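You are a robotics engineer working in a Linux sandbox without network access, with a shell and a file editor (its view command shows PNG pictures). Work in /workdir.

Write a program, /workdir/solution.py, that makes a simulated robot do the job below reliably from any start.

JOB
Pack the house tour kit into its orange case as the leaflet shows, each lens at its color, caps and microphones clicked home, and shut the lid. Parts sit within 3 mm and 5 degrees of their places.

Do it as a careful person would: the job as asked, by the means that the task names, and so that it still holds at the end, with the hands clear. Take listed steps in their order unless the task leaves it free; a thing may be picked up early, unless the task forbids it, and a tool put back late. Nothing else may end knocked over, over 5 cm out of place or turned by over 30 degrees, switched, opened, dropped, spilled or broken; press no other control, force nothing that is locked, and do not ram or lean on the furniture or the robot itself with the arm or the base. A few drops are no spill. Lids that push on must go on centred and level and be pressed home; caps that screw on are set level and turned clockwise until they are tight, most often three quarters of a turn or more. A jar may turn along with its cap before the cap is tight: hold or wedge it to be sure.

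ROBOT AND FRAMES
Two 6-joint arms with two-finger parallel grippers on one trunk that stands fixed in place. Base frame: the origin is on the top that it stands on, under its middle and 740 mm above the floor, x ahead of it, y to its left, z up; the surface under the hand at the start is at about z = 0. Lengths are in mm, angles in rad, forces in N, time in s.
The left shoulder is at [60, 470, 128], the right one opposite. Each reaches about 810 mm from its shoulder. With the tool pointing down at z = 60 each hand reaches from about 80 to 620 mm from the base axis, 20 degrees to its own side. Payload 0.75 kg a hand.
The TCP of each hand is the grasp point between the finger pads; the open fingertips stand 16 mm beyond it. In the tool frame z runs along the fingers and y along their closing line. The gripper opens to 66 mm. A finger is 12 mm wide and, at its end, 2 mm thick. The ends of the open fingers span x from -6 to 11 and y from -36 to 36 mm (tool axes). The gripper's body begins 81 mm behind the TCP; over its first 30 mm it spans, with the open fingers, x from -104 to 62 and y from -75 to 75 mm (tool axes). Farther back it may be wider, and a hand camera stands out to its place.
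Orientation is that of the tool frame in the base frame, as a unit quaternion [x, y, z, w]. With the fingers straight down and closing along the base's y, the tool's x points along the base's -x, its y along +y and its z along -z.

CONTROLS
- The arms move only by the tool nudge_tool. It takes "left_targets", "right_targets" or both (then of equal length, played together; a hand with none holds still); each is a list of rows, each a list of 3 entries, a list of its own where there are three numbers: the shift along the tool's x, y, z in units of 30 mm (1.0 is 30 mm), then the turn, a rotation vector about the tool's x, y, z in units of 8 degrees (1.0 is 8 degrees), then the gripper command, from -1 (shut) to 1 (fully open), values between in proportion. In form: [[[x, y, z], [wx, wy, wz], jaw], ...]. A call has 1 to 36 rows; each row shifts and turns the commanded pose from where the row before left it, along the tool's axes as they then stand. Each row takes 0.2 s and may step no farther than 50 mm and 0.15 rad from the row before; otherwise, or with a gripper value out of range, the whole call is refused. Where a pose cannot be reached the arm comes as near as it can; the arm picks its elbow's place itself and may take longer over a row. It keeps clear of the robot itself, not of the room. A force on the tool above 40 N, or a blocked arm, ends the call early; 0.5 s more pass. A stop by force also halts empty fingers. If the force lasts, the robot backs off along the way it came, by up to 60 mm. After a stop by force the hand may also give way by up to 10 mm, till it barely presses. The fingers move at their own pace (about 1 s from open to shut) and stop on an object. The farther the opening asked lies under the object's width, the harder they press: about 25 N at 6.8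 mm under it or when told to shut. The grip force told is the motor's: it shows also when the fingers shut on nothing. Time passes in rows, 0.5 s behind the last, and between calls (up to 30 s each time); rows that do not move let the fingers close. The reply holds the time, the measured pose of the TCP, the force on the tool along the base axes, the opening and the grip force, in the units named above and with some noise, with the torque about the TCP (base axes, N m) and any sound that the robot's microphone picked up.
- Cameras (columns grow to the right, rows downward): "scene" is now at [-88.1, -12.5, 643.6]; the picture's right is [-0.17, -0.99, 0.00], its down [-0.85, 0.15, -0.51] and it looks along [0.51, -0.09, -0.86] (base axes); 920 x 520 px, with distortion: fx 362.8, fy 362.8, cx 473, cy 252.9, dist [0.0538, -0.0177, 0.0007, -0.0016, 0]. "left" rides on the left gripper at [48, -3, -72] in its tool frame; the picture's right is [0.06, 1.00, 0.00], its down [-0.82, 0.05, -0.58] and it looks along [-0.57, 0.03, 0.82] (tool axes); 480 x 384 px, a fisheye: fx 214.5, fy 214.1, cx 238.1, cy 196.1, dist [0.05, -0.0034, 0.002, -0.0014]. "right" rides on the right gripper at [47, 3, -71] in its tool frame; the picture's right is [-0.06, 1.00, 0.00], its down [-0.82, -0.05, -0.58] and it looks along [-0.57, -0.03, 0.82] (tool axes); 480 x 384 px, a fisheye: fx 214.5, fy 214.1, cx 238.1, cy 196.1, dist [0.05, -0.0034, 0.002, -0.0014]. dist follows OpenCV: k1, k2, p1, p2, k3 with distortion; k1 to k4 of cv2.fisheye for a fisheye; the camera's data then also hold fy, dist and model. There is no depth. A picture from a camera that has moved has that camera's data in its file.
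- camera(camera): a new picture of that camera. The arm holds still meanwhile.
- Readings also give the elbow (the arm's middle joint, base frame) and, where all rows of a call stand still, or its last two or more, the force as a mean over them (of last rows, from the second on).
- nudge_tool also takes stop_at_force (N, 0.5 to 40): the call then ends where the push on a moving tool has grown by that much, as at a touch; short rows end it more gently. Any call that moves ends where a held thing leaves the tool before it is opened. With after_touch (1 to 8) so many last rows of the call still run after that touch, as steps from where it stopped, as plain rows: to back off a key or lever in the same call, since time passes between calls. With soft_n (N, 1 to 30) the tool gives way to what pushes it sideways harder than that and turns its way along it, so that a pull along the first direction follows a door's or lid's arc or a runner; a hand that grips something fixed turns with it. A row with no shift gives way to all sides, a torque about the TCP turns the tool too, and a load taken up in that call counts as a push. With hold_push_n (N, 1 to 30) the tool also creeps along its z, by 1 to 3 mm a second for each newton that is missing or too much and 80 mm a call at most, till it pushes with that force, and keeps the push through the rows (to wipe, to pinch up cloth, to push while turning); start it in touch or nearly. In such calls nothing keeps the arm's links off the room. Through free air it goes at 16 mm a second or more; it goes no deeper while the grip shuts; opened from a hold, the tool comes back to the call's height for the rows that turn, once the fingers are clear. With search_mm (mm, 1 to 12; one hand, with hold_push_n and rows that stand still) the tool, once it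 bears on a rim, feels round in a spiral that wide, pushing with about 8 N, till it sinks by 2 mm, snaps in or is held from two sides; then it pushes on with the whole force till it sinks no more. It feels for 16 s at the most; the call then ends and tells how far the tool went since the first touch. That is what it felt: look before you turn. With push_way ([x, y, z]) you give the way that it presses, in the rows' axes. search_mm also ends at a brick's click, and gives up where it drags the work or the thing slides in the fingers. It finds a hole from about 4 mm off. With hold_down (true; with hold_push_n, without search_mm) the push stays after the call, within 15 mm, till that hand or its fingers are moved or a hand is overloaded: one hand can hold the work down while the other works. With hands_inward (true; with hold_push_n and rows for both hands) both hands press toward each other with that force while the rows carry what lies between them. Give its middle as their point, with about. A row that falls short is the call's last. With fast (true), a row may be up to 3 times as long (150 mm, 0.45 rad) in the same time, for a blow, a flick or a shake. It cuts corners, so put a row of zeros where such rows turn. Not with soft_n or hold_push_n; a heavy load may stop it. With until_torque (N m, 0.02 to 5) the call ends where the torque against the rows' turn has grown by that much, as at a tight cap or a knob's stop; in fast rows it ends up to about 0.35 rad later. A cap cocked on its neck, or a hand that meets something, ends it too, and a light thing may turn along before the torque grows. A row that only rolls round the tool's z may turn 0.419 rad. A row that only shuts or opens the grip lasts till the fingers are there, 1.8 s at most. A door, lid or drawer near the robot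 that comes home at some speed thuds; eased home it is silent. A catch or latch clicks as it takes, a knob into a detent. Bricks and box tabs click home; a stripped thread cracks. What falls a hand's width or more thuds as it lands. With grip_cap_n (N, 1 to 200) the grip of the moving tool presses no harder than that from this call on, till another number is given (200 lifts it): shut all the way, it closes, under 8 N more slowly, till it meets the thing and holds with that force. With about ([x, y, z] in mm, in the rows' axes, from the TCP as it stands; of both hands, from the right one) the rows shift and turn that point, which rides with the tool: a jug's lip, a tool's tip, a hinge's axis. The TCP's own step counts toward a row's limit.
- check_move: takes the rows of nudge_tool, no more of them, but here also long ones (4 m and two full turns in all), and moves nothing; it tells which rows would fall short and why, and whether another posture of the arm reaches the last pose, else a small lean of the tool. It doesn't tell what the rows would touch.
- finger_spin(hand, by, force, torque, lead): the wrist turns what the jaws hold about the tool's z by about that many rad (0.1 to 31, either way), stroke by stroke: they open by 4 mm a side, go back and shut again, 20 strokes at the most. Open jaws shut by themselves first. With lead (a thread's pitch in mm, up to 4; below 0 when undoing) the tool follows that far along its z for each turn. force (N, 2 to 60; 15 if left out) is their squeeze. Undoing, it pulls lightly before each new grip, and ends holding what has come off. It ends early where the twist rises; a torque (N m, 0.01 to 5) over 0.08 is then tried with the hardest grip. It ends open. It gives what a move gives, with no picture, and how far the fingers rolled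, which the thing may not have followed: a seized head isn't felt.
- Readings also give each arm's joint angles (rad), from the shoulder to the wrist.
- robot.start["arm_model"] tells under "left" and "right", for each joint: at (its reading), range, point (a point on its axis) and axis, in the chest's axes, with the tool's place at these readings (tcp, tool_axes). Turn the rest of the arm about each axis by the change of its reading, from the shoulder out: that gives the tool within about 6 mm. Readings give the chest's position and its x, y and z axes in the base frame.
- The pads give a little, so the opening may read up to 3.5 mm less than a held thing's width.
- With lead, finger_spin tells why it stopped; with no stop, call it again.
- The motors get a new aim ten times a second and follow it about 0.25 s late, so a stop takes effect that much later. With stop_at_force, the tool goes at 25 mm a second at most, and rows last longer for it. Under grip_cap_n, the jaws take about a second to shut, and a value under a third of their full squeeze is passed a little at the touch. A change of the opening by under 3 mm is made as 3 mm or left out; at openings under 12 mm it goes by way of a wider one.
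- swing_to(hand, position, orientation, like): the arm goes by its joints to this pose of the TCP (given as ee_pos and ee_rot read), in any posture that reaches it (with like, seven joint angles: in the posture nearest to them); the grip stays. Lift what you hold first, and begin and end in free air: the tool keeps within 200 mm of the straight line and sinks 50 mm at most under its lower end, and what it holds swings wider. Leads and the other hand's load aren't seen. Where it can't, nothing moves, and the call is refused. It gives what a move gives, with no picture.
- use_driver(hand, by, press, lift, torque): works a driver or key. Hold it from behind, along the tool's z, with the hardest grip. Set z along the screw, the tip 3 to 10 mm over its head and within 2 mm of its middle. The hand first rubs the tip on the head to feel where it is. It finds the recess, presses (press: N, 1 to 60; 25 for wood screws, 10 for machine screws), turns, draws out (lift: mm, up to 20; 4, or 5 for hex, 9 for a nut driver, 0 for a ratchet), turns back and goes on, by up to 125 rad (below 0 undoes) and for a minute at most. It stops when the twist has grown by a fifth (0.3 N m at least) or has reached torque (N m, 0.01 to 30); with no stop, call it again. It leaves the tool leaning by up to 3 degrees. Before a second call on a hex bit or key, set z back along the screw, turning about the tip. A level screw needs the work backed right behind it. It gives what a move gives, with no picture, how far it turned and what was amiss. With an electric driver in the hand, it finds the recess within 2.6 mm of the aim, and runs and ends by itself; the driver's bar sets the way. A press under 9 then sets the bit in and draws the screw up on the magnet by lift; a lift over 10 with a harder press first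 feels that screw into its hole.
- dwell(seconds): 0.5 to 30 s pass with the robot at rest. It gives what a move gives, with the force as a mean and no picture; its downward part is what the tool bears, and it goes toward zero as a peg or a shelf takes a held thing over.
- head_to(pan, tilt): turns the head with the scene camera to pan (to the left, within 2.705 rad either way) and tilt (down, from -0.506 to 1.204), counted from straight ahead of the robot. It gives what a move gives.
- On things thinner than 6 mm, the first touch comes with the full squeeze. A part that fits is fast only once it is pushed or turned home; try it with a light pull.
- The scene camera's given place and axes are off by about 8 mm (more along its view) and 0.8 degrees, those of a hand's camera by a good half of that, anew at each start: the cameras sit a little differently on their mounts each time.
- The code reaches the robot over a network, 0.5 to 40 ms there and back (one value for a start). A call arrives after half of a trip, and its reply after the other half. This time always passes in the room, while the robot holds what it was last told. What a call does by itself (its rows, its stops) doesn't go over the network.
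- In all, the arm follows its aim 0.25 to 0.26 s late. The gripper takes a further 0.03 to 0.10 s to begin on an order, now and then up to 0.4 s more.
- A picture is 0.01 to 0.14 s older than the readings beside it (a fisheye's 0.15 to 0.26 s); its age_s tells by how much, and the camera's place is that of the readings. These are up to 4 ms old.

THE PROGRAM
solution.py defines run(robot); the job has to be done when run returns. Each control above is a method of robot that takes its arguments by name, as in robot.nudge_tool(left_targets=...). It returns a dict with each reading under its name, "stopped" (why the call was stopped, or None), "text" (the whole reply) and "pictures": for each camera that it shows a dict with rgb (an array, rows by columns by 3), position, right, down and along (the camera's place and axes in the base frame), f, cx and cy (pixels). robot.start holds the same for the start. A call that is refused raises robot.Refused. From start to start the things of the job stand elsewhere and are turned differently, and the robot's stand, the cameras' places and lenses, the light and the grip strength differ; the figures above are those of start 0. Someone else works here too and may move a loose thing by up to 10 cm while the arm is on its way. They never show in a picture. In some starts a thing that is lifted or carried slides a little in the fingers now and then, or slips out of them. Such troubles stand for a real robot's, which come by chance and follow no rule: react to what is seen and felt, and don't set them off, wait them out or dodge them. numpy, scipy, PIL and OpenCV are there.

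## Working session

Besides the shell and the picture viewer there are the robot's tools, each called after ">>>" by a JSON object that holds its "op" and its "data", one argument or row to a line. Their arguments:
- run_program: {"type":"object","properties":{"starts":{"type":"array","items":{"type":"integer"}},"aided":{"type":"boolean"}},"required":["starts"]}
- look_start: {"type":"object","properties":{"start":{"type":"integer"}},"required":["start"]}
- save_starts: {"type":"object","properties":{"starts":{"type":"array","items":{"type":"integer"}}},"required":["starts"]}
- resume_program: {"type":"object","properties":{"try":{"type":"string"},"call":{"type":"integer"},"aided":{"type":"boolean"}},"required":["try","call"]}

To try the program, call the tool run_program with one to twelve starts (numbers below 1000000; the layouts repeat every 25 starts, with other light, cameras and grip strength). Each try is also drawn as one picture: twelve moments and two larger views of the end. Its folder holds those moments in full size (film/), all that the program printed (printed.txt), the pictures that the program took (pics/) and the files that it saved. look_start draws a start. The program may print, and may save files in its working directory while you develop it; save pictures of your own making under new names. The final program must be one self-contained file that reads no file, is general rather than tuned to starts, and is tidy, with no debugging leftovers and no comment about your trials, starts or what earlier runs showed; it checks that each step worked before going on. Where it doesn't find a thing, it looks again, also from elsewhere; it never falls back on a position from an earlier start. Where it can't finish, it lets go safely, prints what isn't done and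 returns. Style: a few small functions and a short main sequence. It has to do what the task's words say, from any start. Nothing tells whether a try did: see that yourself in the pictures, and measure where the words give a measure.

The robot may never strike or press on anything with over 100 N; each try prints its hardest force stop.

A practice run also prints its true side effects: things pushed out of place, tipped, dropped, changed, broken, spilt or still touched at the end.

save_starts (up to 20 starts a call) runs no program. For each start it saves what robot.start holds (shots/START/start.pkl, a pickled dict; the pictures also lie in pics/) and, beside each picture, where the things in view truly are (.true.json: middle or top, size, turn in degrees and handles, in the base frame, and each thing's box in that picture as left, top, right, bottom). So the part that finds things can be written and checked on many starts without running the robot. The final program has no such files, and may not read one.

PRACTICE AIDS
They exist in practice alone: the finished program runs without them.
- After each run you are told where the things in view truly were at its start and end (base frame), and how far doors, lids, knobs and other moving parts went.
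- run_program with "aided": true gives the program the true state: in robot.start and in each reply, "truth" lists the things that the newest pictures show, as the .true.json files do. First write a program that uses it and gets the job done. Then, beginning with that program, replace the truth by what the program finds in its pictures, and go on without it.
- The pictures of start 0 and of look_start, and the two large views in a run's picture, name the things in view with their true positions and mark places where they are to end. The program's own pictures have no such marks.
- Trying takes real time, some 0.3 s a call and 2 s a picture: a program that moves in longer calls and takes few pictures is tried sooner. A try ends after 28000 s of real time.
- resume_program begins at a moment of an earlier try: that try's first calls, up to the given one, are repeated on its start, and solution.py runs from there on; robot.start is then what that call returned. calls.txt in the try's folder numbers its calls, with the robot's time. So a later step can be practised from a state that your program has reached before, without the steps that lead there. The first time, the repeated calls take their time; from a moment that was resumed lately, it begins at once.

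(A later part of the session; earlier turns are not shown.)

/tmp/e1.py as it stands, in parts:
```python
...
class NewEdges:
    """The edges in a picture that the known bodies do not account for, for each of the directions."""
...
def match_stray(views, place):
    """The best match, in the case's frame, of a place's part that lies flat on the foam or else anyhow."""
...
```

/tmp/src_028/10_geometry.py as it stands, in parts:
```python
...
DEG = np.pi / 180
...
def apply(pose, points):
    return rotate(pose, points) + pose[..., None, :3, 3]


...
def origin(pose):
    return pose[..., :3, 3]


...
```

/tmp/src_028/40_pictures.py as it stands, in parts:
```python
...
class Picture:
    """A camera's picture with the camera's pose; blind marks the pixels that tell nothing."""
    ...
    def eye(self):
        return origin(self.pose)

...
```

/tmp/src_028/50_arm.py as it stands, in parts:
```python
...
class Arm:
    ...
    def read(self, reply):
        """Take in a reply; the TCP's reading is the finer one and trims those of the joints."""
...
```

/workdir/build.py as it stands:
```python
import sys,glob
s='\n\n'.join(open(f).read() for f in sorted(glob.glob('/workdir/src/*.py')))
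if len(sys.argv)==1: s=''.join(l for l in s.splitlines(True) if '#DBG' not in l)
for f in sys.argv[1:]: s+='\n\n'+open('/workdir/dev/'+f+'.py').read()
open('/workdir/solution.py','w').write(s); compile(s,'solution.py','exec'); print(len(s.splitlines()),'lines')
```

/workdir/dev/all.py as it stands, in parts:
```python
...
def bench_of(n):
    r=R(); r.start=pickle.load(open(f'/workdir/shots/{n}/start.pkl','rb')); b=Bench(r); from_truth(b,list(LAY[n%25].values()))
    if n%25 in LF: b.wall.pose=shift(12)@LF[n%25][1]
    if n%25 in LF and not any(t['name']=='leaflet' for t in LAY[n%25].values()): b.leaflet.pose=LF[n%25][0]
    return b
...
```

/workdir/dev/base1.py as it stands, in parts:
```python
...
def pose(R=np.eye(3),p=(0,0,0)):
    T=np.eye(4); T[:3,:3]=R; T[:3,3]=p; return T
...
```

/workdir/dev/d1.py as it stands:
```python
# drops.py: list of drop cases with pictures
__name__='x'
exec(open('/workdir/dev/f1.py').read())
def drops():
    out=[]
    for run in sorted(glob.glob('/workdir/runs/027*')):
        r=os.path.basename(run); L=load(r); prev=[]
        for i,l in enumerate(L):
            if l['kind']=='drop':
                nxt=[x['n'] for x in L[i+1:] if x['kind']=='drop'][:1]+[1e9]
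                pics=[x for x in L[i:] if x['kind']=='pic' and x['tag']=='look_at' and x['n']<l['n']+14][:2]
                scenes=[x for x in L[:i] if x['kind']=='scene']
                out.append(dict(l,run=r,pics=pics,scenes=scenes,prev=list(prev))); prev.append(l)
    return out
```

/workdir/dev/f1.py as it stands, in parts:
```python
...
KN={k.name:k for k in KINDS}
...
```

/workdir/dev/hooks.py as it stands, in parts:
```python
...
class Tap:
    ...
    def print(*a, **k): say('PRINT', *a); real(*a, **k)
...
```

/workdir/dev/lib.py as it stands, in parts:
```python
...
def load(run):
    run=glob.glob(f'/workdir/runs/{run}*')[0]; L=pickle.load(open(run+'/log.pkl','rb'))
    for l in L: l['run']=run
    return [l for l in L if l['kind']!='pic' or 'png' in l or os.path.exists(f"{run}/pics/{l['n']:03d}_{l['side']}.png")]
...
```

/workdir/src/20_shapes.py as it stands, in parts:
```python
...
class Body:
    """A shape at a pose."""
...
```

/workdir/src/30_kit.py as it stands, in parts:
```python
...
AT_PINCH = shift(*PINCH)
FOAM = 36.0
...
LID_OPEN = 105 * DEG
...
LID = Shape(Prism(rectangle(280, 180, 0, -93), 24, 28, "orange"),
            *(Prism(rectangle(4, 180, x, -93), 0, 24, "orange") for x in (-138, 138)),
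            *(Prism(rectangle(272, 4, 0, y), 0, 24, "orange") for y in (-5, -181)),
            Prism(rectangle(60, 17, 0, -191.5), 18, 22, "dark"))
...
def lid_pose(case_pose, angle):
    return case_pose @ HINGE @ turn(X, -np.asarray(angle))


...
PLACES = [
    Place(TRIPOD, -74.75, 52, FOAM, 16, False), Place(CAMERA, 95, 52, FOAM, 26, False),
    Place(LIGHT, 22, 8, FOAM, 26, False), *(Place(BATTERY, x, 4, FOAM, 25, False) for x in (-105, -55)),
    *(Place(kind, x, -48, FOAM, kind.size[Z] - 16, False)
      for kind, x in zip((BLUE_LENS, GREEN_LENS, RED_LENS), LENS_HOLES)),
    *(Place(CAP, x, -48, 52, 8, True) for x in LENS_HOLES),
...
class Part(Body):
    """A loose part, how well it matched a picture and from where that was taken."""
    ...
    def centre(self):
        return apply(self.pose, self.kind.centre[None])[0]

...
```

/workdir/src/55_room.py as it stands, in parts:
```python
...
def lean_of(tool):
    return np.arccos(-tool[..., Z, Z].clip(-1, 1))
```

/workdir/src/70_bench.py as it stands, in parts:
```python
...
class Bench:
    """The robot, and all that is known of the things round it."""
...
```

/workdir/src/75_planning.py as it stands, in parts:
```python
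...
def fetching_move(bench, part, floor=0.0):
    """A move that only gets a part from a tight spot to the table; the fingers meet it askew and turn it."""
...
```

```bash
cd /workdir && cat > dev/d6.py <<'EOF'
exec(open('/workdir/dev/d1.py').read())
from multiprocessing import Pool; __name__='__main__'
D=pickle.load(open('/tmp/strays.pkl','rb'))
def one(i):
    d=D[i]; V=[]
    for pd,filled,loose,c in d['views']:
        p=Picture.__new__(Picture); p.__dict__.update(pd); b=Bench.__new__(Bench); b.filled=[PLACES[i] for i in filled]
        V.append(NewEdges(p,[Body('f',b.filled_foam,np.eye(4)),Body('l',LID,lid_pose(np.eye(4),LID_OPEN))]+[Body(n,KN[n].shape,T) for n,T in loose]))
    if len(V)<2: return ''
    k=KN[d['name']]; t0=time.time(); q,pose=match_stray(V,[p for p in PLACES if p.kind is k][0]); e=apply(pose,k.centre[None])[0]-c; t1=time.time()-t0
    B=bench_of(int(d['tag'][:3])%25); B.filled=b.filled; part=Part(k,q,B.case.pose@pose)
    try:
        m=fetching_move(B,part,FOAM); T=part.pose@m.grip; s=f"{m.arm.side} lean {lean_of(T)/DEG:.0f} op {m.opening:.0f} pinch {origin(T@AT_PINCH)-part.centre} low {apply(m.target,k.shape.corners)[:,2].min():.1f}"
    except Setback as x: s=str(x)
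    return f"{i} {k.name[:7]} q{q:.2f} {t1:.0f}s err {e.round()} tilt {d['tilt']} z{c[2]:.0f} {s}"
with Pool(2) as pool: print('\n'.join(r for r in pool.map(one,eval(sys.argv[1]),1) if r))
EOF
time OMP_NUM_THREADS=1 timeout 560 python3 dev/d6.py 'range(0,46,2)'
```

```text
0 battery q0.97 19s err [-1.  2. -3.] tilt 0 z56 left lean 0 op 27 pinch [-0.37 -0.01  8.46] low -0.0
2 cap q1.09 10s err [ 1. -1.  0.] tilt 180 z42 left lean 0 op 51 pinch [0. 0. 0.] low 0.0
4 microph q1.20 19s err [-0. -1.  0.] tilt 90 z43 left lean 0 op 38 pinch [0. 0. 0.] low 0.0
6 tripod q0.88 28s err [-1. -2. -0.] tilt 90 z50 left lean 0 op 40 pinch [-10.69   5.67   2.32] low -0.0
10 blue le q1.46 14s err [ 0. -1.  0.] tilt 0 z53 left lean 0 op 46 pinch [-0.    0.    5.67] low 0.0
12 cap q0.95 11s err [ 1. -1.  0.] tilt 0 z42 left lean 0 op 51 pinch [-0. -0.  0.] low 0.0
14 camera q1.07 28s err [-0.  0.  0.] tilt 0 z57 left lean 0 op 39 pinch [-1.46 -4.26 10.5 ] low 0.0
16 battery q1.31 19s err [ 0. -1. -0.] tilt 90 z43 right lean 10 op 53 pinch [ 0.  0. -0.] low 0.0
18 blue le q1.43 14s err [1. 1. 0.] tilt 0 z53 right lean 0 op 46 pinch [-0.   -0.    5.67] low 0.0
22 cap q1.51 11s err [-0.  1.  0.] tilt 0 z42 right lean 10 op 51 pinch [ 0.  0. -0.] low 0.0
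24 battery q0.68 19s err [ 1. -0.  0.] tilt 90 z53 right lean 20 op 54 pinch [-0.    0.    5.67] low 0.0
26 microph q0.44 20s err [4. 1. 8.] tilt 43 z32 right lean 10 op 38 pinch [ 0.52 -0.89  4.76] low 0.0
28 cap q1.17 10s err [-0.  0.  0.] tilt 0 z42 left lean 0 op 51 pinch [0. 0. 0.] low 0.0
30 green l q1.38 14s err [ 1. -0.  0.] tilt 0 z51 left lean 0 op 46 pinch [-0.   -0.    3.75] low 0.0
32 microph q1.29 19s err [ 0. -0.  0.] tilt 90 z43 right lean 20 op 37 pinch [ 0.  0. -0.] low 0.0
34 red len q1.27 15s err [ 1. -1.  0.] tilt 0 z57 left lean 20 op 46 pinch [ 0.   0.  10.5] low 0.0
36 cap q1.32 9s err [1. 0. 0.] tilt 0 z42 right lean 10 op 51 pinch [ 0.  0. -0.] low 0.0
38 microph q0.80 19s err [-1. -0.  0.] tilt 90 z43 right lean 0 op 37 pinch [ 0. -0.  0.] low 0.0
40 blue le q1.09 13s err [ 1.  1. -0.] tilt 0 z63 right lean 0 op 46 pinch [-0.06 -0.07  5.93] low 0.0
42 cap q0.94 10s err [-0. -0. -0.] tilt 18 z47 right lean 0 op 51 pinch [ 0.1  -0.69  0.58] low -0.0
44 battery q1.19 18s err [-1. -1. -0.] tilt 90 z43 right lean 0 op 46 pinch [ 0. -0.  0.] low 0.0
real	3m0.823s
user	5m47.165s
sys	0m1.049s
```

```bash
cd /workdir && python3 build.py hooks x10
```

```text
2305 lines
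```

>>> {"op": "run_program", "data": {
  "starts": [227,231,232,236,237,238,241,243,245,246,247,248],
  "aided": true
}}

```text
start 227: the program ran to its end; ended at 2978 s after 1546 calls; force stops 4, the hardest at 45 N; side effects: none; picture: runs/029_start227/film.png
truly, at the start (base frame, mm): orange kit case middle [284.0, 29.0, 18.0], turned -111.0 degrees; blue lens middle [148.0, 247.0, 17.0], turned 83.0 degrees; green lens middle [124.0, 320.0, 15.0], turned -80.0 degrees; red lens middle [230.0, 246.0, 21.0], turned -144.0 degrees; microphone charger middle [35.0, -102.0, 13.0], turned -2.0 degrees; camera battery middle [399.0, -184.0, 20.0], turned -149.0 degrees; camera battery middle [303.0, -188.0, 20.0], turned 71.0 degrees; video light middle [360.0, -361.0, 21.0], turned 22.0 degrees; tour camera middle [511.0, -314.0, 21.0], turned -95.0 degrees; folded tripod middle [430.0, 314.0, 14.0], turned -77.0 degrees; lens cap middle [348.0, 255.0, 6.0], turned -86.0 degrees; lens cap middle [338.0, 318.0, 6.0], turned 96.0 degrees; lens cap middle [408.0, 418.0, 6.0], turned -166.0 degrees; clip microphone middle [265.0, -246.0, 7.0], turned 136.0 degrees; clip microphone middle [173.0, -303.0, 7.0], turned -8.0 degrees; kit case lid middle [413.0, -21.0, 122.0], turned to 105.0 degrees (shut 0.0, open 105.0)
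truly, at the end (base frame, mm): orange kit case middle [311.0, 45.0, 18.0], turned -119.0 degrees; blue lens middle [318.0, 161.0, 35.0], turned -176.0 degrees; green lens middle [292.0, 112.0, 37.0], turned -78.0 degrees; red lens middle [265.0, 64.0, 31.0], turned 72.0 degrees; microphone charger middle [228.0, -7.0, 33.0], turned -119.0 degrees; camera battery middle [364.0, 136.0, 31.0], turned -119.0 degrees; camera battery middle [340.0, 93.0, 31.0], turned 61.0 degrees; video light middle [307.0, 23.0, 43.0], turned -119.0 degrees; tour camera middle [306.0, -61.0, 31.0], turned -118.0 degrees; folded tripod middle [385.0, 74.0, 34.0], turned -119.0 degrees; lens cap middle [318.0, 161.0, 50.0], turned -114.0 degrees; lens cap middle [265.0, 64.0, 50.0], turned 113.0 degrees; lens cap middle [292.0, 112.0, 50.0], turned 135.0 degrees; clip microphone middle [219.0, -23.0, 46.0], turned -119.0 degrees; clip microphone middle [237.0, 10.0, 46.0], turned -118.0 degrees; leaflet middle [609.0, 386.0, 133.0], turned -91.0 degrees
truly, parts that move: kit case lid turns from 0 (shut) to 105 (open) degrees: 105 at the start, 10.6 to 105 on the way, 10.9 at the end
Setback: the tripod is not where it was seen.
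Setback: the light does not go home.
Setback: the light does not go home.
Setback: the light does not go home.
FAILED light the light does not go home
Setback: forced drop.
Setback: forced drop.
Setback: forced drop.
Setback: no hand has a view of the case.
Setback: no blue lens is to be found.
Setback: forced drop.
Setback: the red lens does not go in.
Setback: forced drop.
Setback: no microphone is to be found.
Setback: the grip missed the microphone.
Setback: the left arm was stopped: stopped in row 8 (left hand): the force on the tool passed its limit at 43 N (the readings are from after the stop); the commanded pose is now the measured one.
Setback: the left arm was stopped: stopped in row 7 (left hand): the force on the tool passed its limit at 45 N (the readings are from after the stop); the commanded pose is now the measured one.
Setback: the left arm was stopped: stopped in row 6 (left hand): the force on the tool passed its limit at 45 N (the readings are from after the stop); the commanded pose is now the measured one.
Setback: the left arm was stopped: stopped in row 7 (left hand): the force on the tool passed its limit at 43 N (the readings are from after the stop); the commanded pose is now the measured one.
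Not done: the left arm was stopped: stopped in row 7 (left hand): the force on the tool passed its limit at 43 N (the readings are from after the stop); the commanded pose is now the measured one. The lid is not shut; still to be packed: nothing.
1546 calls 2978 s 5585 real 724 cpu

start 231: the program ran to its end; ended at 2863 s after 1634 calls; force stops 0; side effects: none; picture: runs/029_start231/film.png
truly, at the start (base frame, mm): orange kit case middle [320.0, 40.0, 18.0], turned -90.0 degrees; blue lens middle [140.0, 321.0, 17.0], turned -12.0 degrees; green lens middle [222.0, 443.0, 15.0], turned 0.0 degrees; red lens middle [148.0, 131.0, 21.0], turned 111.0 degrees; microphone charger middle [195.0, -196.0, 13.0], turned -11.0 degrees; camera battery middle [549.0, -284.0, 20.0], turned -85.0 degrees; camera battery middle [462.0, -145.0, 20.0], turned -81.0 degrees; video light middle [376.0, -168.0, 21.0], turned -118.0 degrees; tour camera middle [425.0, -276.0, 21.0], turned 80.0 degrees; folded tripod middle [432.0, 306.0, 14.0], turned 87.0 degrees; lens cap middle [204.0, 267.0, 6.0], turned -92.0 degrees; lens cap middle [342.0, 266.0, 6.0], turned -164.0 degrees; lens cap middle [321.0, 368.0, 6.0], turned -78.0 degrees; clip microphone middle [279.0, -331.0, 7.0], turned -6.0 degrees; clip microphone middle [226.0, -391.0, 7.0], turned 179.0 degrees; kit case lid middle [459.0, 40.0, 122.0], turned to 105.0 degrees (shut 0.0, open 105.0)
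truly, at the end (base frame, mm): orange kit case middle [320.0, 40.0, 18.0], turned -90.0 degrees; blue lens middle [273.0, 145.0, 35.0], turned -43.0 degrees; microphone charger middle [273.0, -44.0, 33.0], turned 90.0 degrees; camera battery middle [325.0, 144.0, 31.0], turned 90.0 degrees; camera battery middle [324.0, 96.0, 31.0], turned -90.0 degrees; video light middle [328.0, 19.0, 31.0], turned -90.0 degrees; tour camera middle [368.0, -54.0, 31.0], turned -90.0 degrees; folded tripod middle [373.0, 100.0, 34.0], turned -90.0 degrees; lens cap middle [273.0, 90.0, 50.0], turned -134.0 degrees; lens cap middle [273.0, 145.0, 50.0], turned 166.0 degrees; lens cap middle [273.0, 34.0, 50.0], turned -109.0 degrees; clip microphone middle [272.0, -25.0, 46.0], turned -90.0 degrees; clip microphone middle [273.0, -63.0, 46.0], turned -90.0 degrees; leaflet middle [589.0, 362.0, 133.0], turned -82.0 degrees
truly, parts that move: kit case lid turns from 0 (shut) to 105 (open) degrees: 105 at the start, -0 to 105 on the way, -0 at the end
Setback: forced drop.
Setback: the tripod does not go in.
Setback: the tripod does not go in.
Setback: forced drop.
Setback: the right arm was stopped: stopped in row 6 (right hand): the held thing left the tool; the commanded pose is now the measured one.
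Setback: forced drop.
Setback: forced drop.
Setback: forced drop.
Setback: no hand has a view of the case.
Setback: forced drop.
Setback: forced drop.
Setback: forced drop.
Setback: forced drop.
Setback: the microphone does not go in.
Setback: the microphone does not go in.
1634 calls 2863 s 5480 real 613 cpu

start 232: the program ran to its end; ended at 2413 s after 1161 calls; force stops 0; side effects: none; picture: runs/029_start232/film.png
truly, at the start (base frame, mm): orange kit case middle [345.0, 24.0, 18.0], turned -89.0 degrees; blue lens middle [76.0, 257.0, 17.0], turned 142.0 degrees; green lens middle [158.0, 310.0, 15.0], turned -98.0 degrees; red lens middle [115.0, 121.0, 21.0], turned 171.0 degrees; microphone charger middle [338.0, -425.0, 13.0], turned -55.0 degrees; camera battery middle [212.0, -108.0, 20.0], turned -155.0 degrees; video light middle [249.0, -210.0, 21.0], turned -178.0 degrees; tour camera middle [325.0, -258.0, 21.0], turned -6.0 degrees; folded tripod middle [399.0, 384.0, 14.0], turned 85.0 degrees; lens cap middle [265.0, 220.0, 6.0], turned 173.0 degrees; lens cap middle [341.0, 288.0, 6.0], turned -72.0 degrees; lens cap middle [255.0, 389.0, 6.0], turned 15.0 degrees; clip microphone middle [132.0, -299.0, 7.0], turned -93.0 degrees; clip microphone middle [219.0, -400.0, 7.0], turned 100.0 degrees; kit case lid middle [484.0, 26.0, 122.0], turned to 105.0 degrees (shut 0.0, open 105.0); leaflet middle [604.0, 307.0, 133.0], turned -90.0 degrees
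truly, at the end (base frame, mm): orange kit case middle [345.0, 24.0, 18.0], turned -89.0 degrees; blue lens middle [297.0, 129.0, 35.0], turned 66.0 degrees; green lens middle [298.0, 74.0, 37.0], turned -126.0 degrees; red lens middle [298.0, 18.0, 31.0], turned 81.0 degrees; microphone charger middle [299.0, -61.0, 33.0], turned 91.0 degrees; camera battery middle [349.0, 79.0, 31.0], turned 91.0 degrees; camera battery middle [349.0, 130.0, 31.0], turned 91.0 degrees; video light middle [354.0, 3.0, 31.0], turned -90.0 degrees; tour camera middle [389.0, -67.0, 45.0], turned -66.0 degrees; folded tripod middle [397.0, 85.0, 34.0], turned -89.0 degrees; lens cap middle [297.0, 129.0, 50.0], turned 159.0 degrees; lens cap middle [298.0, 74.0, 50.0], turned -142.0 degrees; lens cap middle [298.0, 18.0, 50.0], turned -71.0 degrees; clip microphone middle [299.0, -42.0, 46.0], turned -90.0 degrees; clip microphone middle [299.0, -80.0, 46.0], turned -89.0 degrees; leaflet middle [604.0, 307.0, 133.0], turned -90.0 degrees
truly, parts that move: kit case lid turns from 0 (shut) to 105 (open) degrees: 105 at the start, 0.7 to 105 on the way, 2 at the end
Setback: forced drop.
Setback: the grip missed the camera.
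Setback: the grip missed the camera.
Setback: the grip missed the camera.
Setback: no camera is to be found.
FAILED camera no camera is to be found
Setback: forced drop.
Setback: forced drop.
Setback: no hand has a view of the case.
Setback: the grip missed the cap.
Setback: forced drop.
Setback: no hand has a view of the case.
Setback: no hand has a view of the case.
Setback: no hand has a view of the case.
Setback: forced drop.
Setback: the lid does not click shut.
Setback: the lid does not click shut.
Setback: the lid does not click shut.
Setback: the lid does not click shut.
Not done: the lid does not click shut. The lid is not shut; still to be packed: camera.
1161 calls 2413 s 5001 real 838 cpu

start 236: the program ran to its end; ended at 2271 s after 1250 calls; force stops 0; side effects: none; picture: runs/029_start236/film.png
truly, at the start (base frame, mm): orange kit case middle [352.0, 58.0, 18.0], turned -93.0 degrees; blue lens middle [140.0, 295.0, 17.0], turned -82.0 degrees; green lens middle [227.0, 388.0, 15.0], turned 31.0 degrees; red lens middle [117.0, 226.0, 21.0], turned 138.0 degrees; microphone charger middle [135.0, -49.0, 13.0], turned 40.0 degrees; camera battery middle [322.0, -355.0, 20.0], turned 63.0 degrees; camera battery middle [248.0, -173.0, 20.0], turned 176.0 degrees; video light middle [369.0, -171.0, 21.0], turned -44.0 degrees; tour camera middle [534.0, -232.0, 21.0], turned 52.0 degrees; folded tripod middle [403.0, 363.0, 14.0], turned 86.0 degrees; lens cap middle [198.0, 214.0, 6.0], turned -178.0 degrees; lens cap middle [236.0, 326.0, 6.0], turned -77.0 degrees; lens cap middle [305.0, 458.0, 6.0], turned 177.0 degrees; clip microphone middle [148.0, -185.0, 7.0], turned 104.0 degrees; clip microphone middle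 [80.0, -302.0, 7.0], turned -51.0 degrees; leaflet middle [577.0, 376.0, 133.0], turned -91.0 degrees
truly, at the end (base frame, mm): orange kit case middle [352.0, 58.0, 18.0], turned -93.0 degrees; leaflet middle [577.0, 376.0, 133.0], turned -91.0 degrees
truly, parts that move: kit case lid turns from 0 (shut) to 105 (open) degrees: 105 at the start, -0 to 105 on the way, -0 at the end
Setback: forced drop.
Setback: the tripod does not go in.
Setback: forced drop.
Setback: the left arm was stopped: stopped in row 8 (left hand): the held thing left the tool; the commanded pose is now the measured one.
Setback: the left arm was stopped: stopped in row 13 (left hand): the held thing left the tool; the commanded pose is now the measured one.
Setback: the left arm was stopped: stopped in row 8 (left hand): the held thing left the tool; the commanded pose is now the measured one.
Setback: the right arm was stopped: stopped in row 8 (right hand): the held thing left the tool; the commanded pose is now the measured one.
Setback: forced drop.
Setback: the left arm was stopped: stopped in row 7 (left hand): the held thing left the tool; the commanded pose is now the measured one.
Setback: forced drop.
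Setback: forced drop.
1250 calls 2271 s 4573 real 559 cpu

start 237: the program ran to its end; ended at 2778 s after 1278 calls; force stops 0; side effects: none; picture: runs/029_start237/film.png
truly, at the start (base frame, mm): orange kit case middle [288.0, -49.0, 18.0], turned -89.0 degrees; blue lens middle [21.0, 116.0, 17.0], turned 82.0 degrees; green lens middle [74.0, 243.0, 15.0], turned -20.0 degrees; red lens middle [123.0, 102.0, 21.0], turned -127.0 degrees; microphone charger middle [285.0, -345.0, 13.0], turned 91.0 degrees; camera battery middle [-15.0, -219.0, 20.0], turned 20.0 degrees; camera battery middle [565.0, -231.0, 20.0], turned 79.0 degrees; video light middle [64.0, -203.0, 21.0], turned -60.0 degrees; tour camera middle [90.0, -90.0, 21.0], turned -125.0 degrees; folded tripod middle [361.0, 356.0, 14.0], turned 112.0 degrees; lens cap middle [404.0, 180.0, 6.0], turned -73.0 degrees; lens cap middle [230.0, 245.0, 6.0], turned 11.0 degrees; lens cap middle [157.0, 211.0, 6.0], turned 41.0 degrees; clip microphone middle [186.0, -429.0, 7.0], turned -91.0 degrees; clip microphone middle [276.0, -458.0, 7.0], turned -165.0 degrees; kit case lid middle [426.0, -47.0, 122.0], turned to 105.0 degrees (shut 0.0, open 105.0)
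truly, at the end (base frame, mm): 
truly, parts that move: kit case lid turns from 0 (shut) to 105 (open) degrees: 105 at the start, 105 to 105 on the way, 105 at the end
Setback: no light is to be found.
Setback: forced drop.
Setback: no hand has a view of the case.
Setback: forced drop.
Setback: no hand has a view of the case.
Setback: forced drop.
Setback: forced drop.
Setback: the cap is not where it was seen.
Setback: forced drop.
Setback: forced drop.
Setback: no hand has a view of the case.
Setback: the microphone is not where it was seen.
Setback: the grip missed the microphone.
Setback: no microphone is to be found.
FAILED microphone no microphone is to be found
1278 calls 2778 s 5217 real 847 cpu

start 238: the program ran to its end; ended at 3934 s after 1756 calls; force stops 4, the hardest at 45 N; side effects: none; picture: runs/029_start238/film.png
truly, at the start (base frame, mm): orange kit case middle [245.0, -51.0, 18.0], turned -92.0 degrees; blue lens middle [137.0, 193.0, 17.0], turned -146.0 degrees; green lens middle [79.0, 308.0, 15.0], turned 2.0 degrees; red lens middle [147.0, 295.0, 21.0], turned 19.0 degrees; microphone charger middle [224.0, -510.0, 13.0], turned -23.0 degrees; camera battery middle [97.0, -147.0, 20.0], turned 121.0 degrees; camera battery middle [186.0, -274.0, 20.0], turned -116.0 degrees; video light middle [354.0, -333.0, 21.0], turned -38.0 degrees; tour camera middle [272.0, -291.0, 21.0], turned 131.0 degrees; folded tripod middle [327.0, 237.0, 14.0], turned 94.0 degrees; lens cap middle [261.0, 189.0, 6.0], turned -46.0 degrees; lens cap middle [223.0, 279.0, 6.0], turned -30.0 degrees; lens cap middle [226.0, 348.0, 6.0], turned 90.0 degrees; clip microphone middle [-36.0, -253.0, 7.0], turned 174.0 degrees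; clip microphone middle [183.0, -430.0, 7.0], turned -163.0 degrees; kit case lid middle [384.0, -56.0, 122.0], turned to 105.0 degrees (shut 0.0, open 105.0)
truly, at the end (base frame, mm): orange kit case middle [265.0, -75.0, 18.0], turned -90.0 degrees; blue lens middle [217.0, 30.0, 35.0], turned -163.0 degrees; red lens middle [384.0, -314.0, 21.0], turned 22.0 degrees; microphone charger middle [218.0, -161.0, 33.0], turned 90.0 degrees; camera battery middle [277.0, 59.0, 53.0], turned -164.0 degrees; camera battery middle [269.0, 29.0, 31.0], turned -90.0 degrees; video light middle [273.0, -97.0, 31.0], turned -90.0 degrees; tour camera middle [408.0, -435.0, 16.0], turned -169.0 degrees; folded tripod middle [317.0, -15.0, 34.0], turned -90.0 degrees; lens cap middle [218.0, -25.0, 50.0], turned 89.0 degrees; lens cap middle [217.0, 30.0, 50.0], turned -1.0 degrees; lens cap middle [245.0, 2.0, 42.0], turned -1.0 degrees; clip microphone middle [430.0, -381.0, 7.0], turned 73.0 degrees; clip microphone middle [218.0, -142.0, 46.0], turned 90.0 degrees; leaflet middle [471.0, 309.0, 133.0], turned -92.0 degrees
truly, parts that move: kit case lid turns from 0 (shut) to 105 (open) degrees: 105 at the start, 23.9 to 105 on the way, 23.9 at the end
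 missed the camera.
FAILED camera the grip missed the camera
Setback: forced drop.
Setback: forced drop.
Setback: no hand has a view of the case.
Setback: forced drop.
Setback: no battery is to be found.
Setback: no battery is to be found.
Setback: no battery is to be found.
Setback: the battery is not where it was seen.
FAILED battery the battery is not where it was seen
Setback: forced drop.
Setback: the right arm was stopped: stopped in row 5 (right hand): the held thing left the tool; the commanded pose is now the measured one.
Setback: forced drop.
Setback: the right arm was stopped: stopped in row 6 (right hand): the held thing left the tool; the commanded pose is now the measured one.
Setback: the red lens does not go in.
Setback: forced drop.
Setback: the right arm was stopped: stopped in row 1 (right hand): the held thing left the tool; the commanded pose is now the measured one.
Setback: no cap is to be found.
Setback: no cap is to be found.
Setback: no cap is to be found.
Setback: no cap is to be found.
Setback: no cap is to be found.
FAILED cap no cap is to be found
Setback: forced drop.
Setback: forced drop.
Setback: the grip missed the microphone.
Setback: the grip missed the microphone.
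Setback: the grip missed the microphone.
Setback: the grip missed the microphone.
Setback: the grip missed the microphone.
FAILED microphone the grip missed the microphone
Setback: the right arm was stopped: stopped in row 1 (right hand): the force on the tool passed its limit at 45 N (the readings are from after the stop); the commanded pose is now the measured one.
Setback: the right arm was stopped: stopped in row 18 (right hand): the force on the tool passed its limit at 42 N (the readings are from after the stop); the commanded pose is now the measured one.
Setback: the right arm was stopped: stopped in row 18 (right hand): the force on the tool passed its limit at 40 N (the readings are from after the stop); the commanded pose is now the measured one.
Setback: the right arm was stopped: stopped in row 18 (right hand): the force on the tool passed its limit at 40 N (the readings are from after the stop); the commanded pose is now the measured one.
Not done: the right arm was stopped: stopped in row 18 (right hand): the force on the tool passed its limit at 40 N (the readings are from after the stop); the commanded pose is now the measured one. The lid is not shut; still to be packed: camera, battery, cap, microphone.
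1756 calls 3934 s 7004 real 1123 cpu

start 241: the program ran to its end; ended at 2798 s after 1492 calls; force stops 0; side effects: none; picture: runs/029_start241/film.png
truly, at the start (base frame, mm): orange kit case middle [305.0, -116.0, 18.0], turned -68.0 degrees; blue lens middle [20.0, 163.0, 17.0], turned -150.0 degrees; green lens middle [180.0, 220.0, 15.0], turned -142.0 degrees; red lens middle [176.0, 151.0, 21.0], turned -88.0 degrees; microphone charger middle [228.0, -550.0, 13.0], turned 56.0 degrees; camera battery middle [419.0, -414.0, 20.0], turned 15.0 degrees; camera battery middle [365.0, -312.0, 20.0], turned -128.0 degrees; video light middle [282.0, -339.0, 21.0], turned -155.0 degrees; tour camera middle [28.0, -105.0, 21.0], turned -101.0 degrees; folded tripod middle [364.0, 189.0, 14.0], turned 89.0 degrees; lens cap middle [254.0, 102.0, 6.0], turned 0.0 degrees; lens cap middle [302.0, 236.0, 6.0], turned -77.0 degrees; lens cap middle [174.0, 316.0, 6.0], turned -32.0 degrees; clip microphone middle [138.0, -364.0, 7.0], turned -153.0 degrees; clip microphone middle [193.0, -368.0, 7.0], turned -99.0 degrees; kit case lid middle [433.0, -63.0, 122.0], turned to 105.0 degrees (shut 0.0, open 105.0)
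truly, at the end (base frame, mm): orange kit case middle [305.0, -116.0, 18.0], turned -68.0 degrees; blue lens middle [221.0, -37.0, 35.0], turned 5.0 degrees; green lens middle [242.0, -87.0, 37.0], turned -29.0 degrees; red lens middle [263.0, -138.0, 31.0], turned -80.0 degrees; microphone charger middle [293.0, -212.0, 33.0], turned 112.0 degrees; camera battery middle [288.0, -63.0, 31.0], turned 112.0 degrees; camera battery middle [269.0, -17.0, 31.0], turned -68.0 degrees; video light middle [321.0, -133.0, 31.0], turned -68.0 degrees; tour camera middle [385.0, -185.0, 31.0], turned -68.0 degrees; folded tripod middle [331.0, -40.0, 34.0], turned -68.0 degrees; lens cap middle [242.0, -87.0, 50.0], turned 73.0 degrees; lens cap middle [221.0, -37.0, 50.0], turned -11.0 degrees; lens cap middle [263.0, -138.0, 50.0], turned 149.0 degrees; clip microphone middle [286.0, -195.0, 46.0], turned 112.0 degrees; clip microphone middle [300.0, -230.0, 46.0], turned -68.0 degrees; leaflet middle [564.0, 330.0, 133.0], turned -90.0 degrees
truly, parts that move: kit case lid turns from 0 (shut) to 105 (open) degrees: 105 at the start, -0 to 105 on the way, -0 at the end
Setback: forced drop.
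Setback: the light does not go in.
Setback: forced drop.
Setback: the blue lens does not sit in its place.
Setback: no hand has a view of the case.
Setback: no hand has a view of the case.
Setback: the blue lens does not go in.
Setback: forced drop.
Setback: forced drop.
Setback: forced drop.
Setback: no hand has a view of the case.
Setback: forced drop.
1492 calls 2798 s 5149 real 666 cpu

start 243: the program ran to its end; ended at 2636 s after 1213 calls; force stops 0; side effects: kit macro on the floor; picture: runs/029_start243/film.png
truly, at the start (base frame, mm): orange kit case middle [351.0, -35.0, 18.0], turned -95.0 degrees; blue lens middle [190.0, 285.0, 17.0], turned 144.0 degrees; green lens middle [322.0, 384.0, 15.0], turned -74.0 degrees; red lens middle [138.0, 107.0, 21.0], turned -22.0 degrees; microphone charger middle [187.0, -60.0, 13.0], turned -46.0 degrees; camera battery middle [316.0, -223.0, 20.0], turned -32.0 degrees; camera battery middle [212.0, -202.0, 20.0], turned -1.0 degrees; video light middle [175.0, -373.0, 21.0], turned -150.0 degrees; tour camera middle [489.0, -313.0, 21.0], turned -113.0 degrees; folded tripod middle [463.0, 363.0, 14.0], turned -88.0 degrees; lens cap middle [258.0, 181.0, 6.0], turned -102.0 degrees; lens cap middle [384.0, 157.0, 6.0], turned 48.0 degrees; lens cap middle [292.0, 308.0, 6.0], turned -67.0 degrees; clip microphone middle [282.0, -302.0, 7.0], turned -42.0 degrees; clip microphone middle [339.0, -296.0, 7.0], turned 162.0 degrees; leaflet middle [603.0, 374.0, 133.0], turned -89.0 degrees
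truly, at the end (base frame, mm): orange kit case middle [351.0, -35.0, 18.0], turned -95.0 degrees; blue lens middle [310.0, 16.0, 46.0], turned 86.0 degrees; green lens middle [-103.0, -413.0, -725.0], turned 179.0 degrees; red lens middle [303.0, -36.0, 31.0], turned 62.0 degrees; microphone charger middle [296.0, -115.0, 33.0], turned 85.0 degrees; camera battery middle [360.0, 19.0, 31.0], turned -95.0 degrees; camera battery middle [364.0, 70.0, 31.0], turned -95.0 degrees; video light middle [357.0, -57.0, 31.0], turned -95.0 degrees; tour camera middle [390.0, -133.0, 31.0], turned -95.0 degrees; folded tripod middle [408.0, 20.0, 34.0], turned -95.0 degrees; lens cap middle [258.0, 181.0, 6.0], turned -102.0 degrees; lens cap middle [303.0, -36.0, 50.0], turned 12.0 degrees; lens cap middle [316.0, 68.0, 42.0], turned -87.0 degrees; clip microphone middle [294.0, -134.0, 46.0], turned 85.0 degrees; clip microphone middle [298.0, -96.0, 46.0], turned -95.0 degrees; leaflet middle [603.0, 374.0, 133.0], turned -89.0 degrees
truly, parts that move: kit case lid turns from 0 (shut) to 105 (open) degrees: 105 at the start, 3.1 to 105 on the way, 3.4 at the end
Setback: forced drop.
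Setback: forced drop.
Setback: forced drop.
Setback: the grip missed the blue lens.
Setback: no blue lens is to be found.
Setback: the right arm was stopped: stopped in row 1 (right hand): the held thing left the tool; the commanded pose is now the measured one.
Setback: the left arm fell short.
FAILED blue lens the left arm fell short
Setback: forced drop.
Setback: no green lens is to be found.
Setback: no green lens is to be found.
Setback: no green lens is to be found.
Setback: the grip missed the green lens.
FAILED green lens the grip missed the green lens
Setback: forced drop.
Setback: forced drop.
Setback: the lid does not click shut.
Setback: the lid does not click shut.
Setback: the lid does not click shut.
Setback: the lid does not click shut.
Not done: the lid does not click shut. The lid is not shut; still to be packed: blue lens, green lens, cap.
1213 calls 2636 s 5104 real 727 cpu

start 245: the program ran to its end; ended at 2645 s after 1499 calls; force stops 0; side effects: none; picture: runs/029_start245/film.png
truly, at the start (base frame, mm): orange kit case middle [329.0, 35.0, 18.0], turned -92.0 degrees; blue lens middle [267.0, 339.0, 17.0], turned 11.0 degrees; green lens middle [168.0, 353.0, 15.0], turned 169.0 degrees; red lens middle [282.0, 226.0, 21.0], turned -58.0 degrees; microphone charger middle [148.0, -72.0, 13.0], turned 115.0 degrees; camera battery middle [289.0, -245.0, 20.0], turned 21.0 degrees; video light middle [362.0, -176.0, 21.0], turned -12.0 degrees; folded tripod middle [110.0, 54.0, 14.0], turned -98.0 degrees; lens cap middle [399.0, 234.0, 6.0], turned -138.0 degrees; lens cap middle [362.0, 303.0, 6.0], turned 92.0 degrees; lens cap middle [389.0, 467.0, 6.0], turned -20.0 degrees; clip microphone middle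 [118.0, -211.0, 7.0], turned 86.0 degrees; clip microphone middle [270.0, -406.0, 7.0], turned -142.0 degrees; kit case lid middle [468.0, 30.0, 122.0], turned to 105.0 degrees (shut 0.0, open 105.0); leaflet middle [584.0, 413.0, 133.0], turned -92.0 degrees
truly, at the end (base frame, mm): orange kit case middle [298.0, -86.0, 18.0], turned -114.0 degrees; blue lens middle [211.0, -300.0, 17.0], turned -31.0 degrees; red lens middle [252.0, -72.0, 31.0], turned -41.0 degrees; microphone charger middle [416.0, -415.0, 13.0], turned 1.0 degrees; video light middle [296.0, -109.0, 31.0], turned -114.0 degrees; tour camera middle [304.0, -192.0, 31.0], turned -114.0 degrees; lens cap middle [211.0, -300.0, 32.0], turned -147.0 degrees; lens cap middle [226.0, -129.0, 26.0], turned 97.0 degrees; clip microphone middle [118.0, -211.0, 7.0], turned 86.0 degrees; clip microphone middle [270.0, -406.0, 7.0], turned -142.0 degrees; leaflet middle [584.0, 413.0, 133.0], turned -92.0 degrees
truly, parts that move: kit case lid turns from 0 (shut) to 105 (open) degrees: 105 at the start, -0 to 105 on the way, -0 at the end
Setback: the light is not where it was seen.
Setback: forced drop.
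Setback: no battery is to be found.
Setback: forced drop.
Setback: forced drop.
Setback: forced drop.
Setback: the grip missed the cap.
Setback: forced drop.
Setback: the cap is not where it was seen.
Setback: the cap is not where it was seen.
Setback: the cap is not where it was seen.
FAILED cap the cap is not where it was seen
Setback: the charger does not go in.
Setback: the charger does not go in.
Setback: the charger does not go in.
Setback: the charger does not go in.
Setback: the charger does not go in.
FAILED charger the charger does not go in
1499 calls 2645 s 5015 real 502 cpu

start 246: the program ran to its end; ended at 2385 s after 1191 calls; force stops 1, the hardest at 40 N; side effects: none; picture: runs/029_start246/film.png
truly, at the start (base frame, mm): orange kit case middle [243.0, -3.0, 18.0], turned -78.0 degrees; blue lens middle [195.0, 273.0, 17.0], turned -128.0 degrees; green lens middle [62.0, 311.0, 15.0], turned 10.0 degrees; red lens middle [172.0, 197.0, 21.0], turned 86.0 degrees; microphone charger middle [366.0, -264.0, 13.0], turned -99.0 degrees; camera battery middle [421.0, -322.0, 20.0], turned -67.0 degrees; camera battery middle [299.0, -190.0, 20.0], turned 144.0 degrees; video light middle [185.0, -222.0, 21.0], turned 100.0 degrees; tour camera middle [359.0, -451.0, 21.0], turned -136.0 degrees; folded tripod middle [383.0, 235.0, 14.0], turned -71.0 degrees; lens cap middle [298.0, 197.0, 6.0], turned 59.0 degrees; lens cap middle [302.0, 297.0, 6.0], turned 144.0 degrees; lens cap middle [293.0, 452.0, 6.0], turned 11.0 degrees; clip microphone middle [56.0, -242.0, 7.0], turned -65.0 degrees; clip microphone middle [298.0, -302.0, 7.0], turned -12.0 degrees; kit case lid middle [379.0, 25.0, 122.0], turned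 to 105.0 degrees (shut 0.0, open 105.0)
truly, at the end (base frame, mm): orange kit case middle [299.0, 33.0, 18.0], turned -53.0 degrees; blue lens middle [375.0, 293.0, 17.0], turned -45.0 degrees; microphone charger middle [311.0, -63.0, 33.0], turned -53.0 degrees; camera battery middle [240.0, 119.0, 31.0], turned -53.0 degrees; camera battery middle [270.0, 79.0, 31.0], turned -53.0 degrees; video light middle [319.0, 21.0, 31.0], turned -52.0 degrees; tour camera middle [394.0, -15.0, 31.0], turned -53.0 degrees; folded tripod middle [305.0, 112.0, 34.0], turned -53.0 degrees; lens cap middle [231.0, 45.0, 50.0], turned -69.0 degrees; lens cap middle [375.0, 293.0, 32.0], turned -134.0 degrees; lens cap middle [263.0, 1.0, 50.0], turned -49.0 degrees; clip microphone middle [299.0, -48.0, 46.0], turned -53.0 degrees; clip microphone middle [322.0, -78.0, 46.0], turned -53.0 degrees; leaflet middle [536.0, 318.0, 133.0], turned -90.0 degrees
truly, parts that move: kit case lid turns from 0 (shut) to 105 (open) degrees: 105 at the start, -0 to 105 on the way, -0 at the end
Setback: forced drop.
Setback: forced drop.
Setback: forced drop.
Setback: forced drop.
Setback: no hand has a view of the case.
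Setback: forced drop.
Setback: forced drop.
Setback: the cap is not where it was seen.
Setback: forced drop.
Setback: the left arm was stopped: stopped in row 1 (left hand): the force on the tool passed its limit at 40 N (the readings are from after the stop); the commanded pose is now the measured one.
Setback: the microphone does not go in.
1191 calls 2384 s 4865 real 808 cpu

start 247: the program did not end by itself; ended at 1670 s after 737 calls; force stops 0; side effects: none; picture: runs/029_start247/film.png
truly, at the start (base frame, mm): orange kit case middle [235.0, -56.0, 18.0], turned 10.0 degrees; blue lens middle [134.0, 193.0, 17.0], turned 179.0 degrees; green lens middle [367.0, 374.0, 15.0], turned 118.0 degrees; red lens middle [200.0, 171.0, 21.0], turned -88.0 degrees; microphone charger middle [511.0, -190.0, 13.0], turned 143.0 degrees; camera battery middle [238.0, -499.0, 20.0], turned -132.0 degrees; camera battery middle [48.0, -294.0, 20.0], turned 110.0 degrees; video light middle [486.0, -402.0, 21.0], turned -57.0 degrees; tour camera middle [337.0, -248.0, 21.0], turned 75.0 degrees; folded tripod middle [361.0, 209.0, 14.0], turned 85.0 degrees; lens cap middle [206.0, 98.0, 6.0], turned -98.0 degrees; lens cap middle [302.0, 122.0, 6.0], turned -76.0 degrees; lens cap middle [227.0, 257.0, 6.0], turned -59.0 degrees; clip microphone middle [77.0, -232.0, 7.0], turned -62.0 degrees; clip microphone middle [106.0, -349.0, 7.0], turned -8.0 degrees; kit case lid middle [210.0, 81.0, 122.0], turned to 105.0 degrees (shut 0.0, open 105.0)
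truly, at the end (base frame, mm): orange kit case middle [296.0, -122.0, 18.0], turned 11.0 degrees; blue lens middle [202.0, -188.0, 35.0], turned 176.0 degrees; green lens middle [256.0, -178.0, 37.0], turned 148.0 degrees; red lens middle [409.0, -145.0, 45.0], turned 123.0 degrees; microphone charger middle [511.0, -190.0, 13.0], turned 143.0 degrees; camera battery middle [241.0, -128.0, 31.0], turned -169.0 degrees; camera battery middle [192.0, -137.0, 31.0], turned 11.0 degrees; video light middle [317.0, -110.0, 31.0], turned 11.0 degrees; tour camera middle [380.0, -57.0, 31.0], turned 11.0 degrees; folded tripod middle [226.0, -81.0, 34.0], turned 11.0 degrees; lens cap middle [206.0, 98.0, 6.0], turned -98.0 degrees; lens cap middle [302.0, 122.0, 6.0], turned -76.0 degrees; lens cap middle [202.0, -188.0, 50.0], turned 13.0 degrees; clip microphone middle [77.0, -232.0, 7.0], turned -62.0 degrees; clip microphone middle [106.0, -349.0, 7.0], turned -8.0 degrees; kit case lid middle [270.0, 14.0, 122.0], turned to 105.0 degrees (shut 0.0, open 105.0)
truly, parts that move: kit case lid turns from 0 (shut) to 105 (open) degrees: 105 at the start, 105 to 105 on the way, 105 at the end
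Setback: forced drop.
Setback: forced drop.
Setback: forced drop.
Setback: no red lens is to be found.
Setback: no red lens is to be found.
Setback: no red lens is to be found.
Setback: no red lens is to be found.
FAILED red lens no red lens is to be found

start 248: the program ran to its end; ended at 2100 s after 1108 calls; force stops 0; side effects: none; picture: runs/029_start248/film.png
truly, at the start (base frame, mm): orange kit case middle [336.0, -19.0, 18.0], turned -96.0 degrees; blue lens middle [191.0, 270.0, 17.0], turned 114.0 degrees; green lens middle [240.0, 458.0, 15.0], turned 60.0 degrees; red lens middle [172.0, 127.0, 21.0], turned 89.0 degrees; microphone charger middle [150.0, -109.0, 13.0], turned -115.0 degrees; camera battery middle [318.0, -370.0, 20.0], turned -172.0 degrees; camera battery middle [380.0, -338.0, 20.0], turned 73.0 degrees; video light middle [428.0, -253.0, 21.0], turned -139.0 degrees; tour camera middle [528.0, -192.0, 21.0], turned -58.0 degrees; folded tripod middle [373.0, 436.0, 14.0], turned -177.0 degrees; lens cap middle [208.0, 197.0, 6.0], turned -75.0 degrees; lens cap middle [473.0, 172.0, 6.0], turned 27.0 degrees; lens cap middle [267.0, 389.0, 6.0], turned 2.0 degrees; clip microphone middle [285.0, -242.0, 7.0], turned 121.0 degrees; clip microphone middle [209.0, -283.0, 7.0], turned -122.0 degrees; kit case lid middle [474.0, -32.0, 122.0], turned to 105.0 degrees (shut 0.0, open 105.0)
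truly, at the end (base frame, mm): orange kit case middle [337.0, -31.0, 18.0], turned -92.0 degrees; blue lens middle [292.0, 75.0, 35.0], turned 112.0 degrees; green lens middle [291.0, 19.0, 37.0], turned 166.0 degrees; microphone charger middle [287.0, -116.0, 33.0], turned -91.0 degrees; camera battery middle [343.0, 23.0, 31.0], turned -91.0 degrees; camera battery middle [344.0, 73.0, 31.0], turned 89.0 degrees; video light middle [345.0, -54.0, 31.0], turned -92.0 degrees; tour camera middle [383.0, -127.0, 31.0], turned -92.0 degrees; folded tripod middle [391.0, 27.0, 34.0], turned -91.0 degrees; lens cap middle [291.0, 19.0, 50.0], turned -77.0 degrees; lens cap middle [289.0, -35.0, 50.0], turned 72.0 degrees; lens cap middle [292.0, 75.0, 50.0], turned -45.0 degrees; clip microphone middle [287.0, -97.0, 46.0], turned -91.0 degrees; clip microphone middle [287.0, -135.0, 46.0], turned 88.0 degrees; leaflet middle [614.0, 306.0, 133.0], turned -89.0 degrees
truly, parts that move: kit case lid turns from 0 (shut) to 105 (open) degrees: 105 at the start, -0 to 105 on the way, 6.9 at the end
Setback: forced drop.
Setback: the battery is not where it was seen.
Setback: no battery is to be found.
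Setback: forced drop.
Setback: forced drop.
Setback: no green lens is to be found.
Setback: forced drop.
1108 calls 2100 s 3981 real 446 cpu
```

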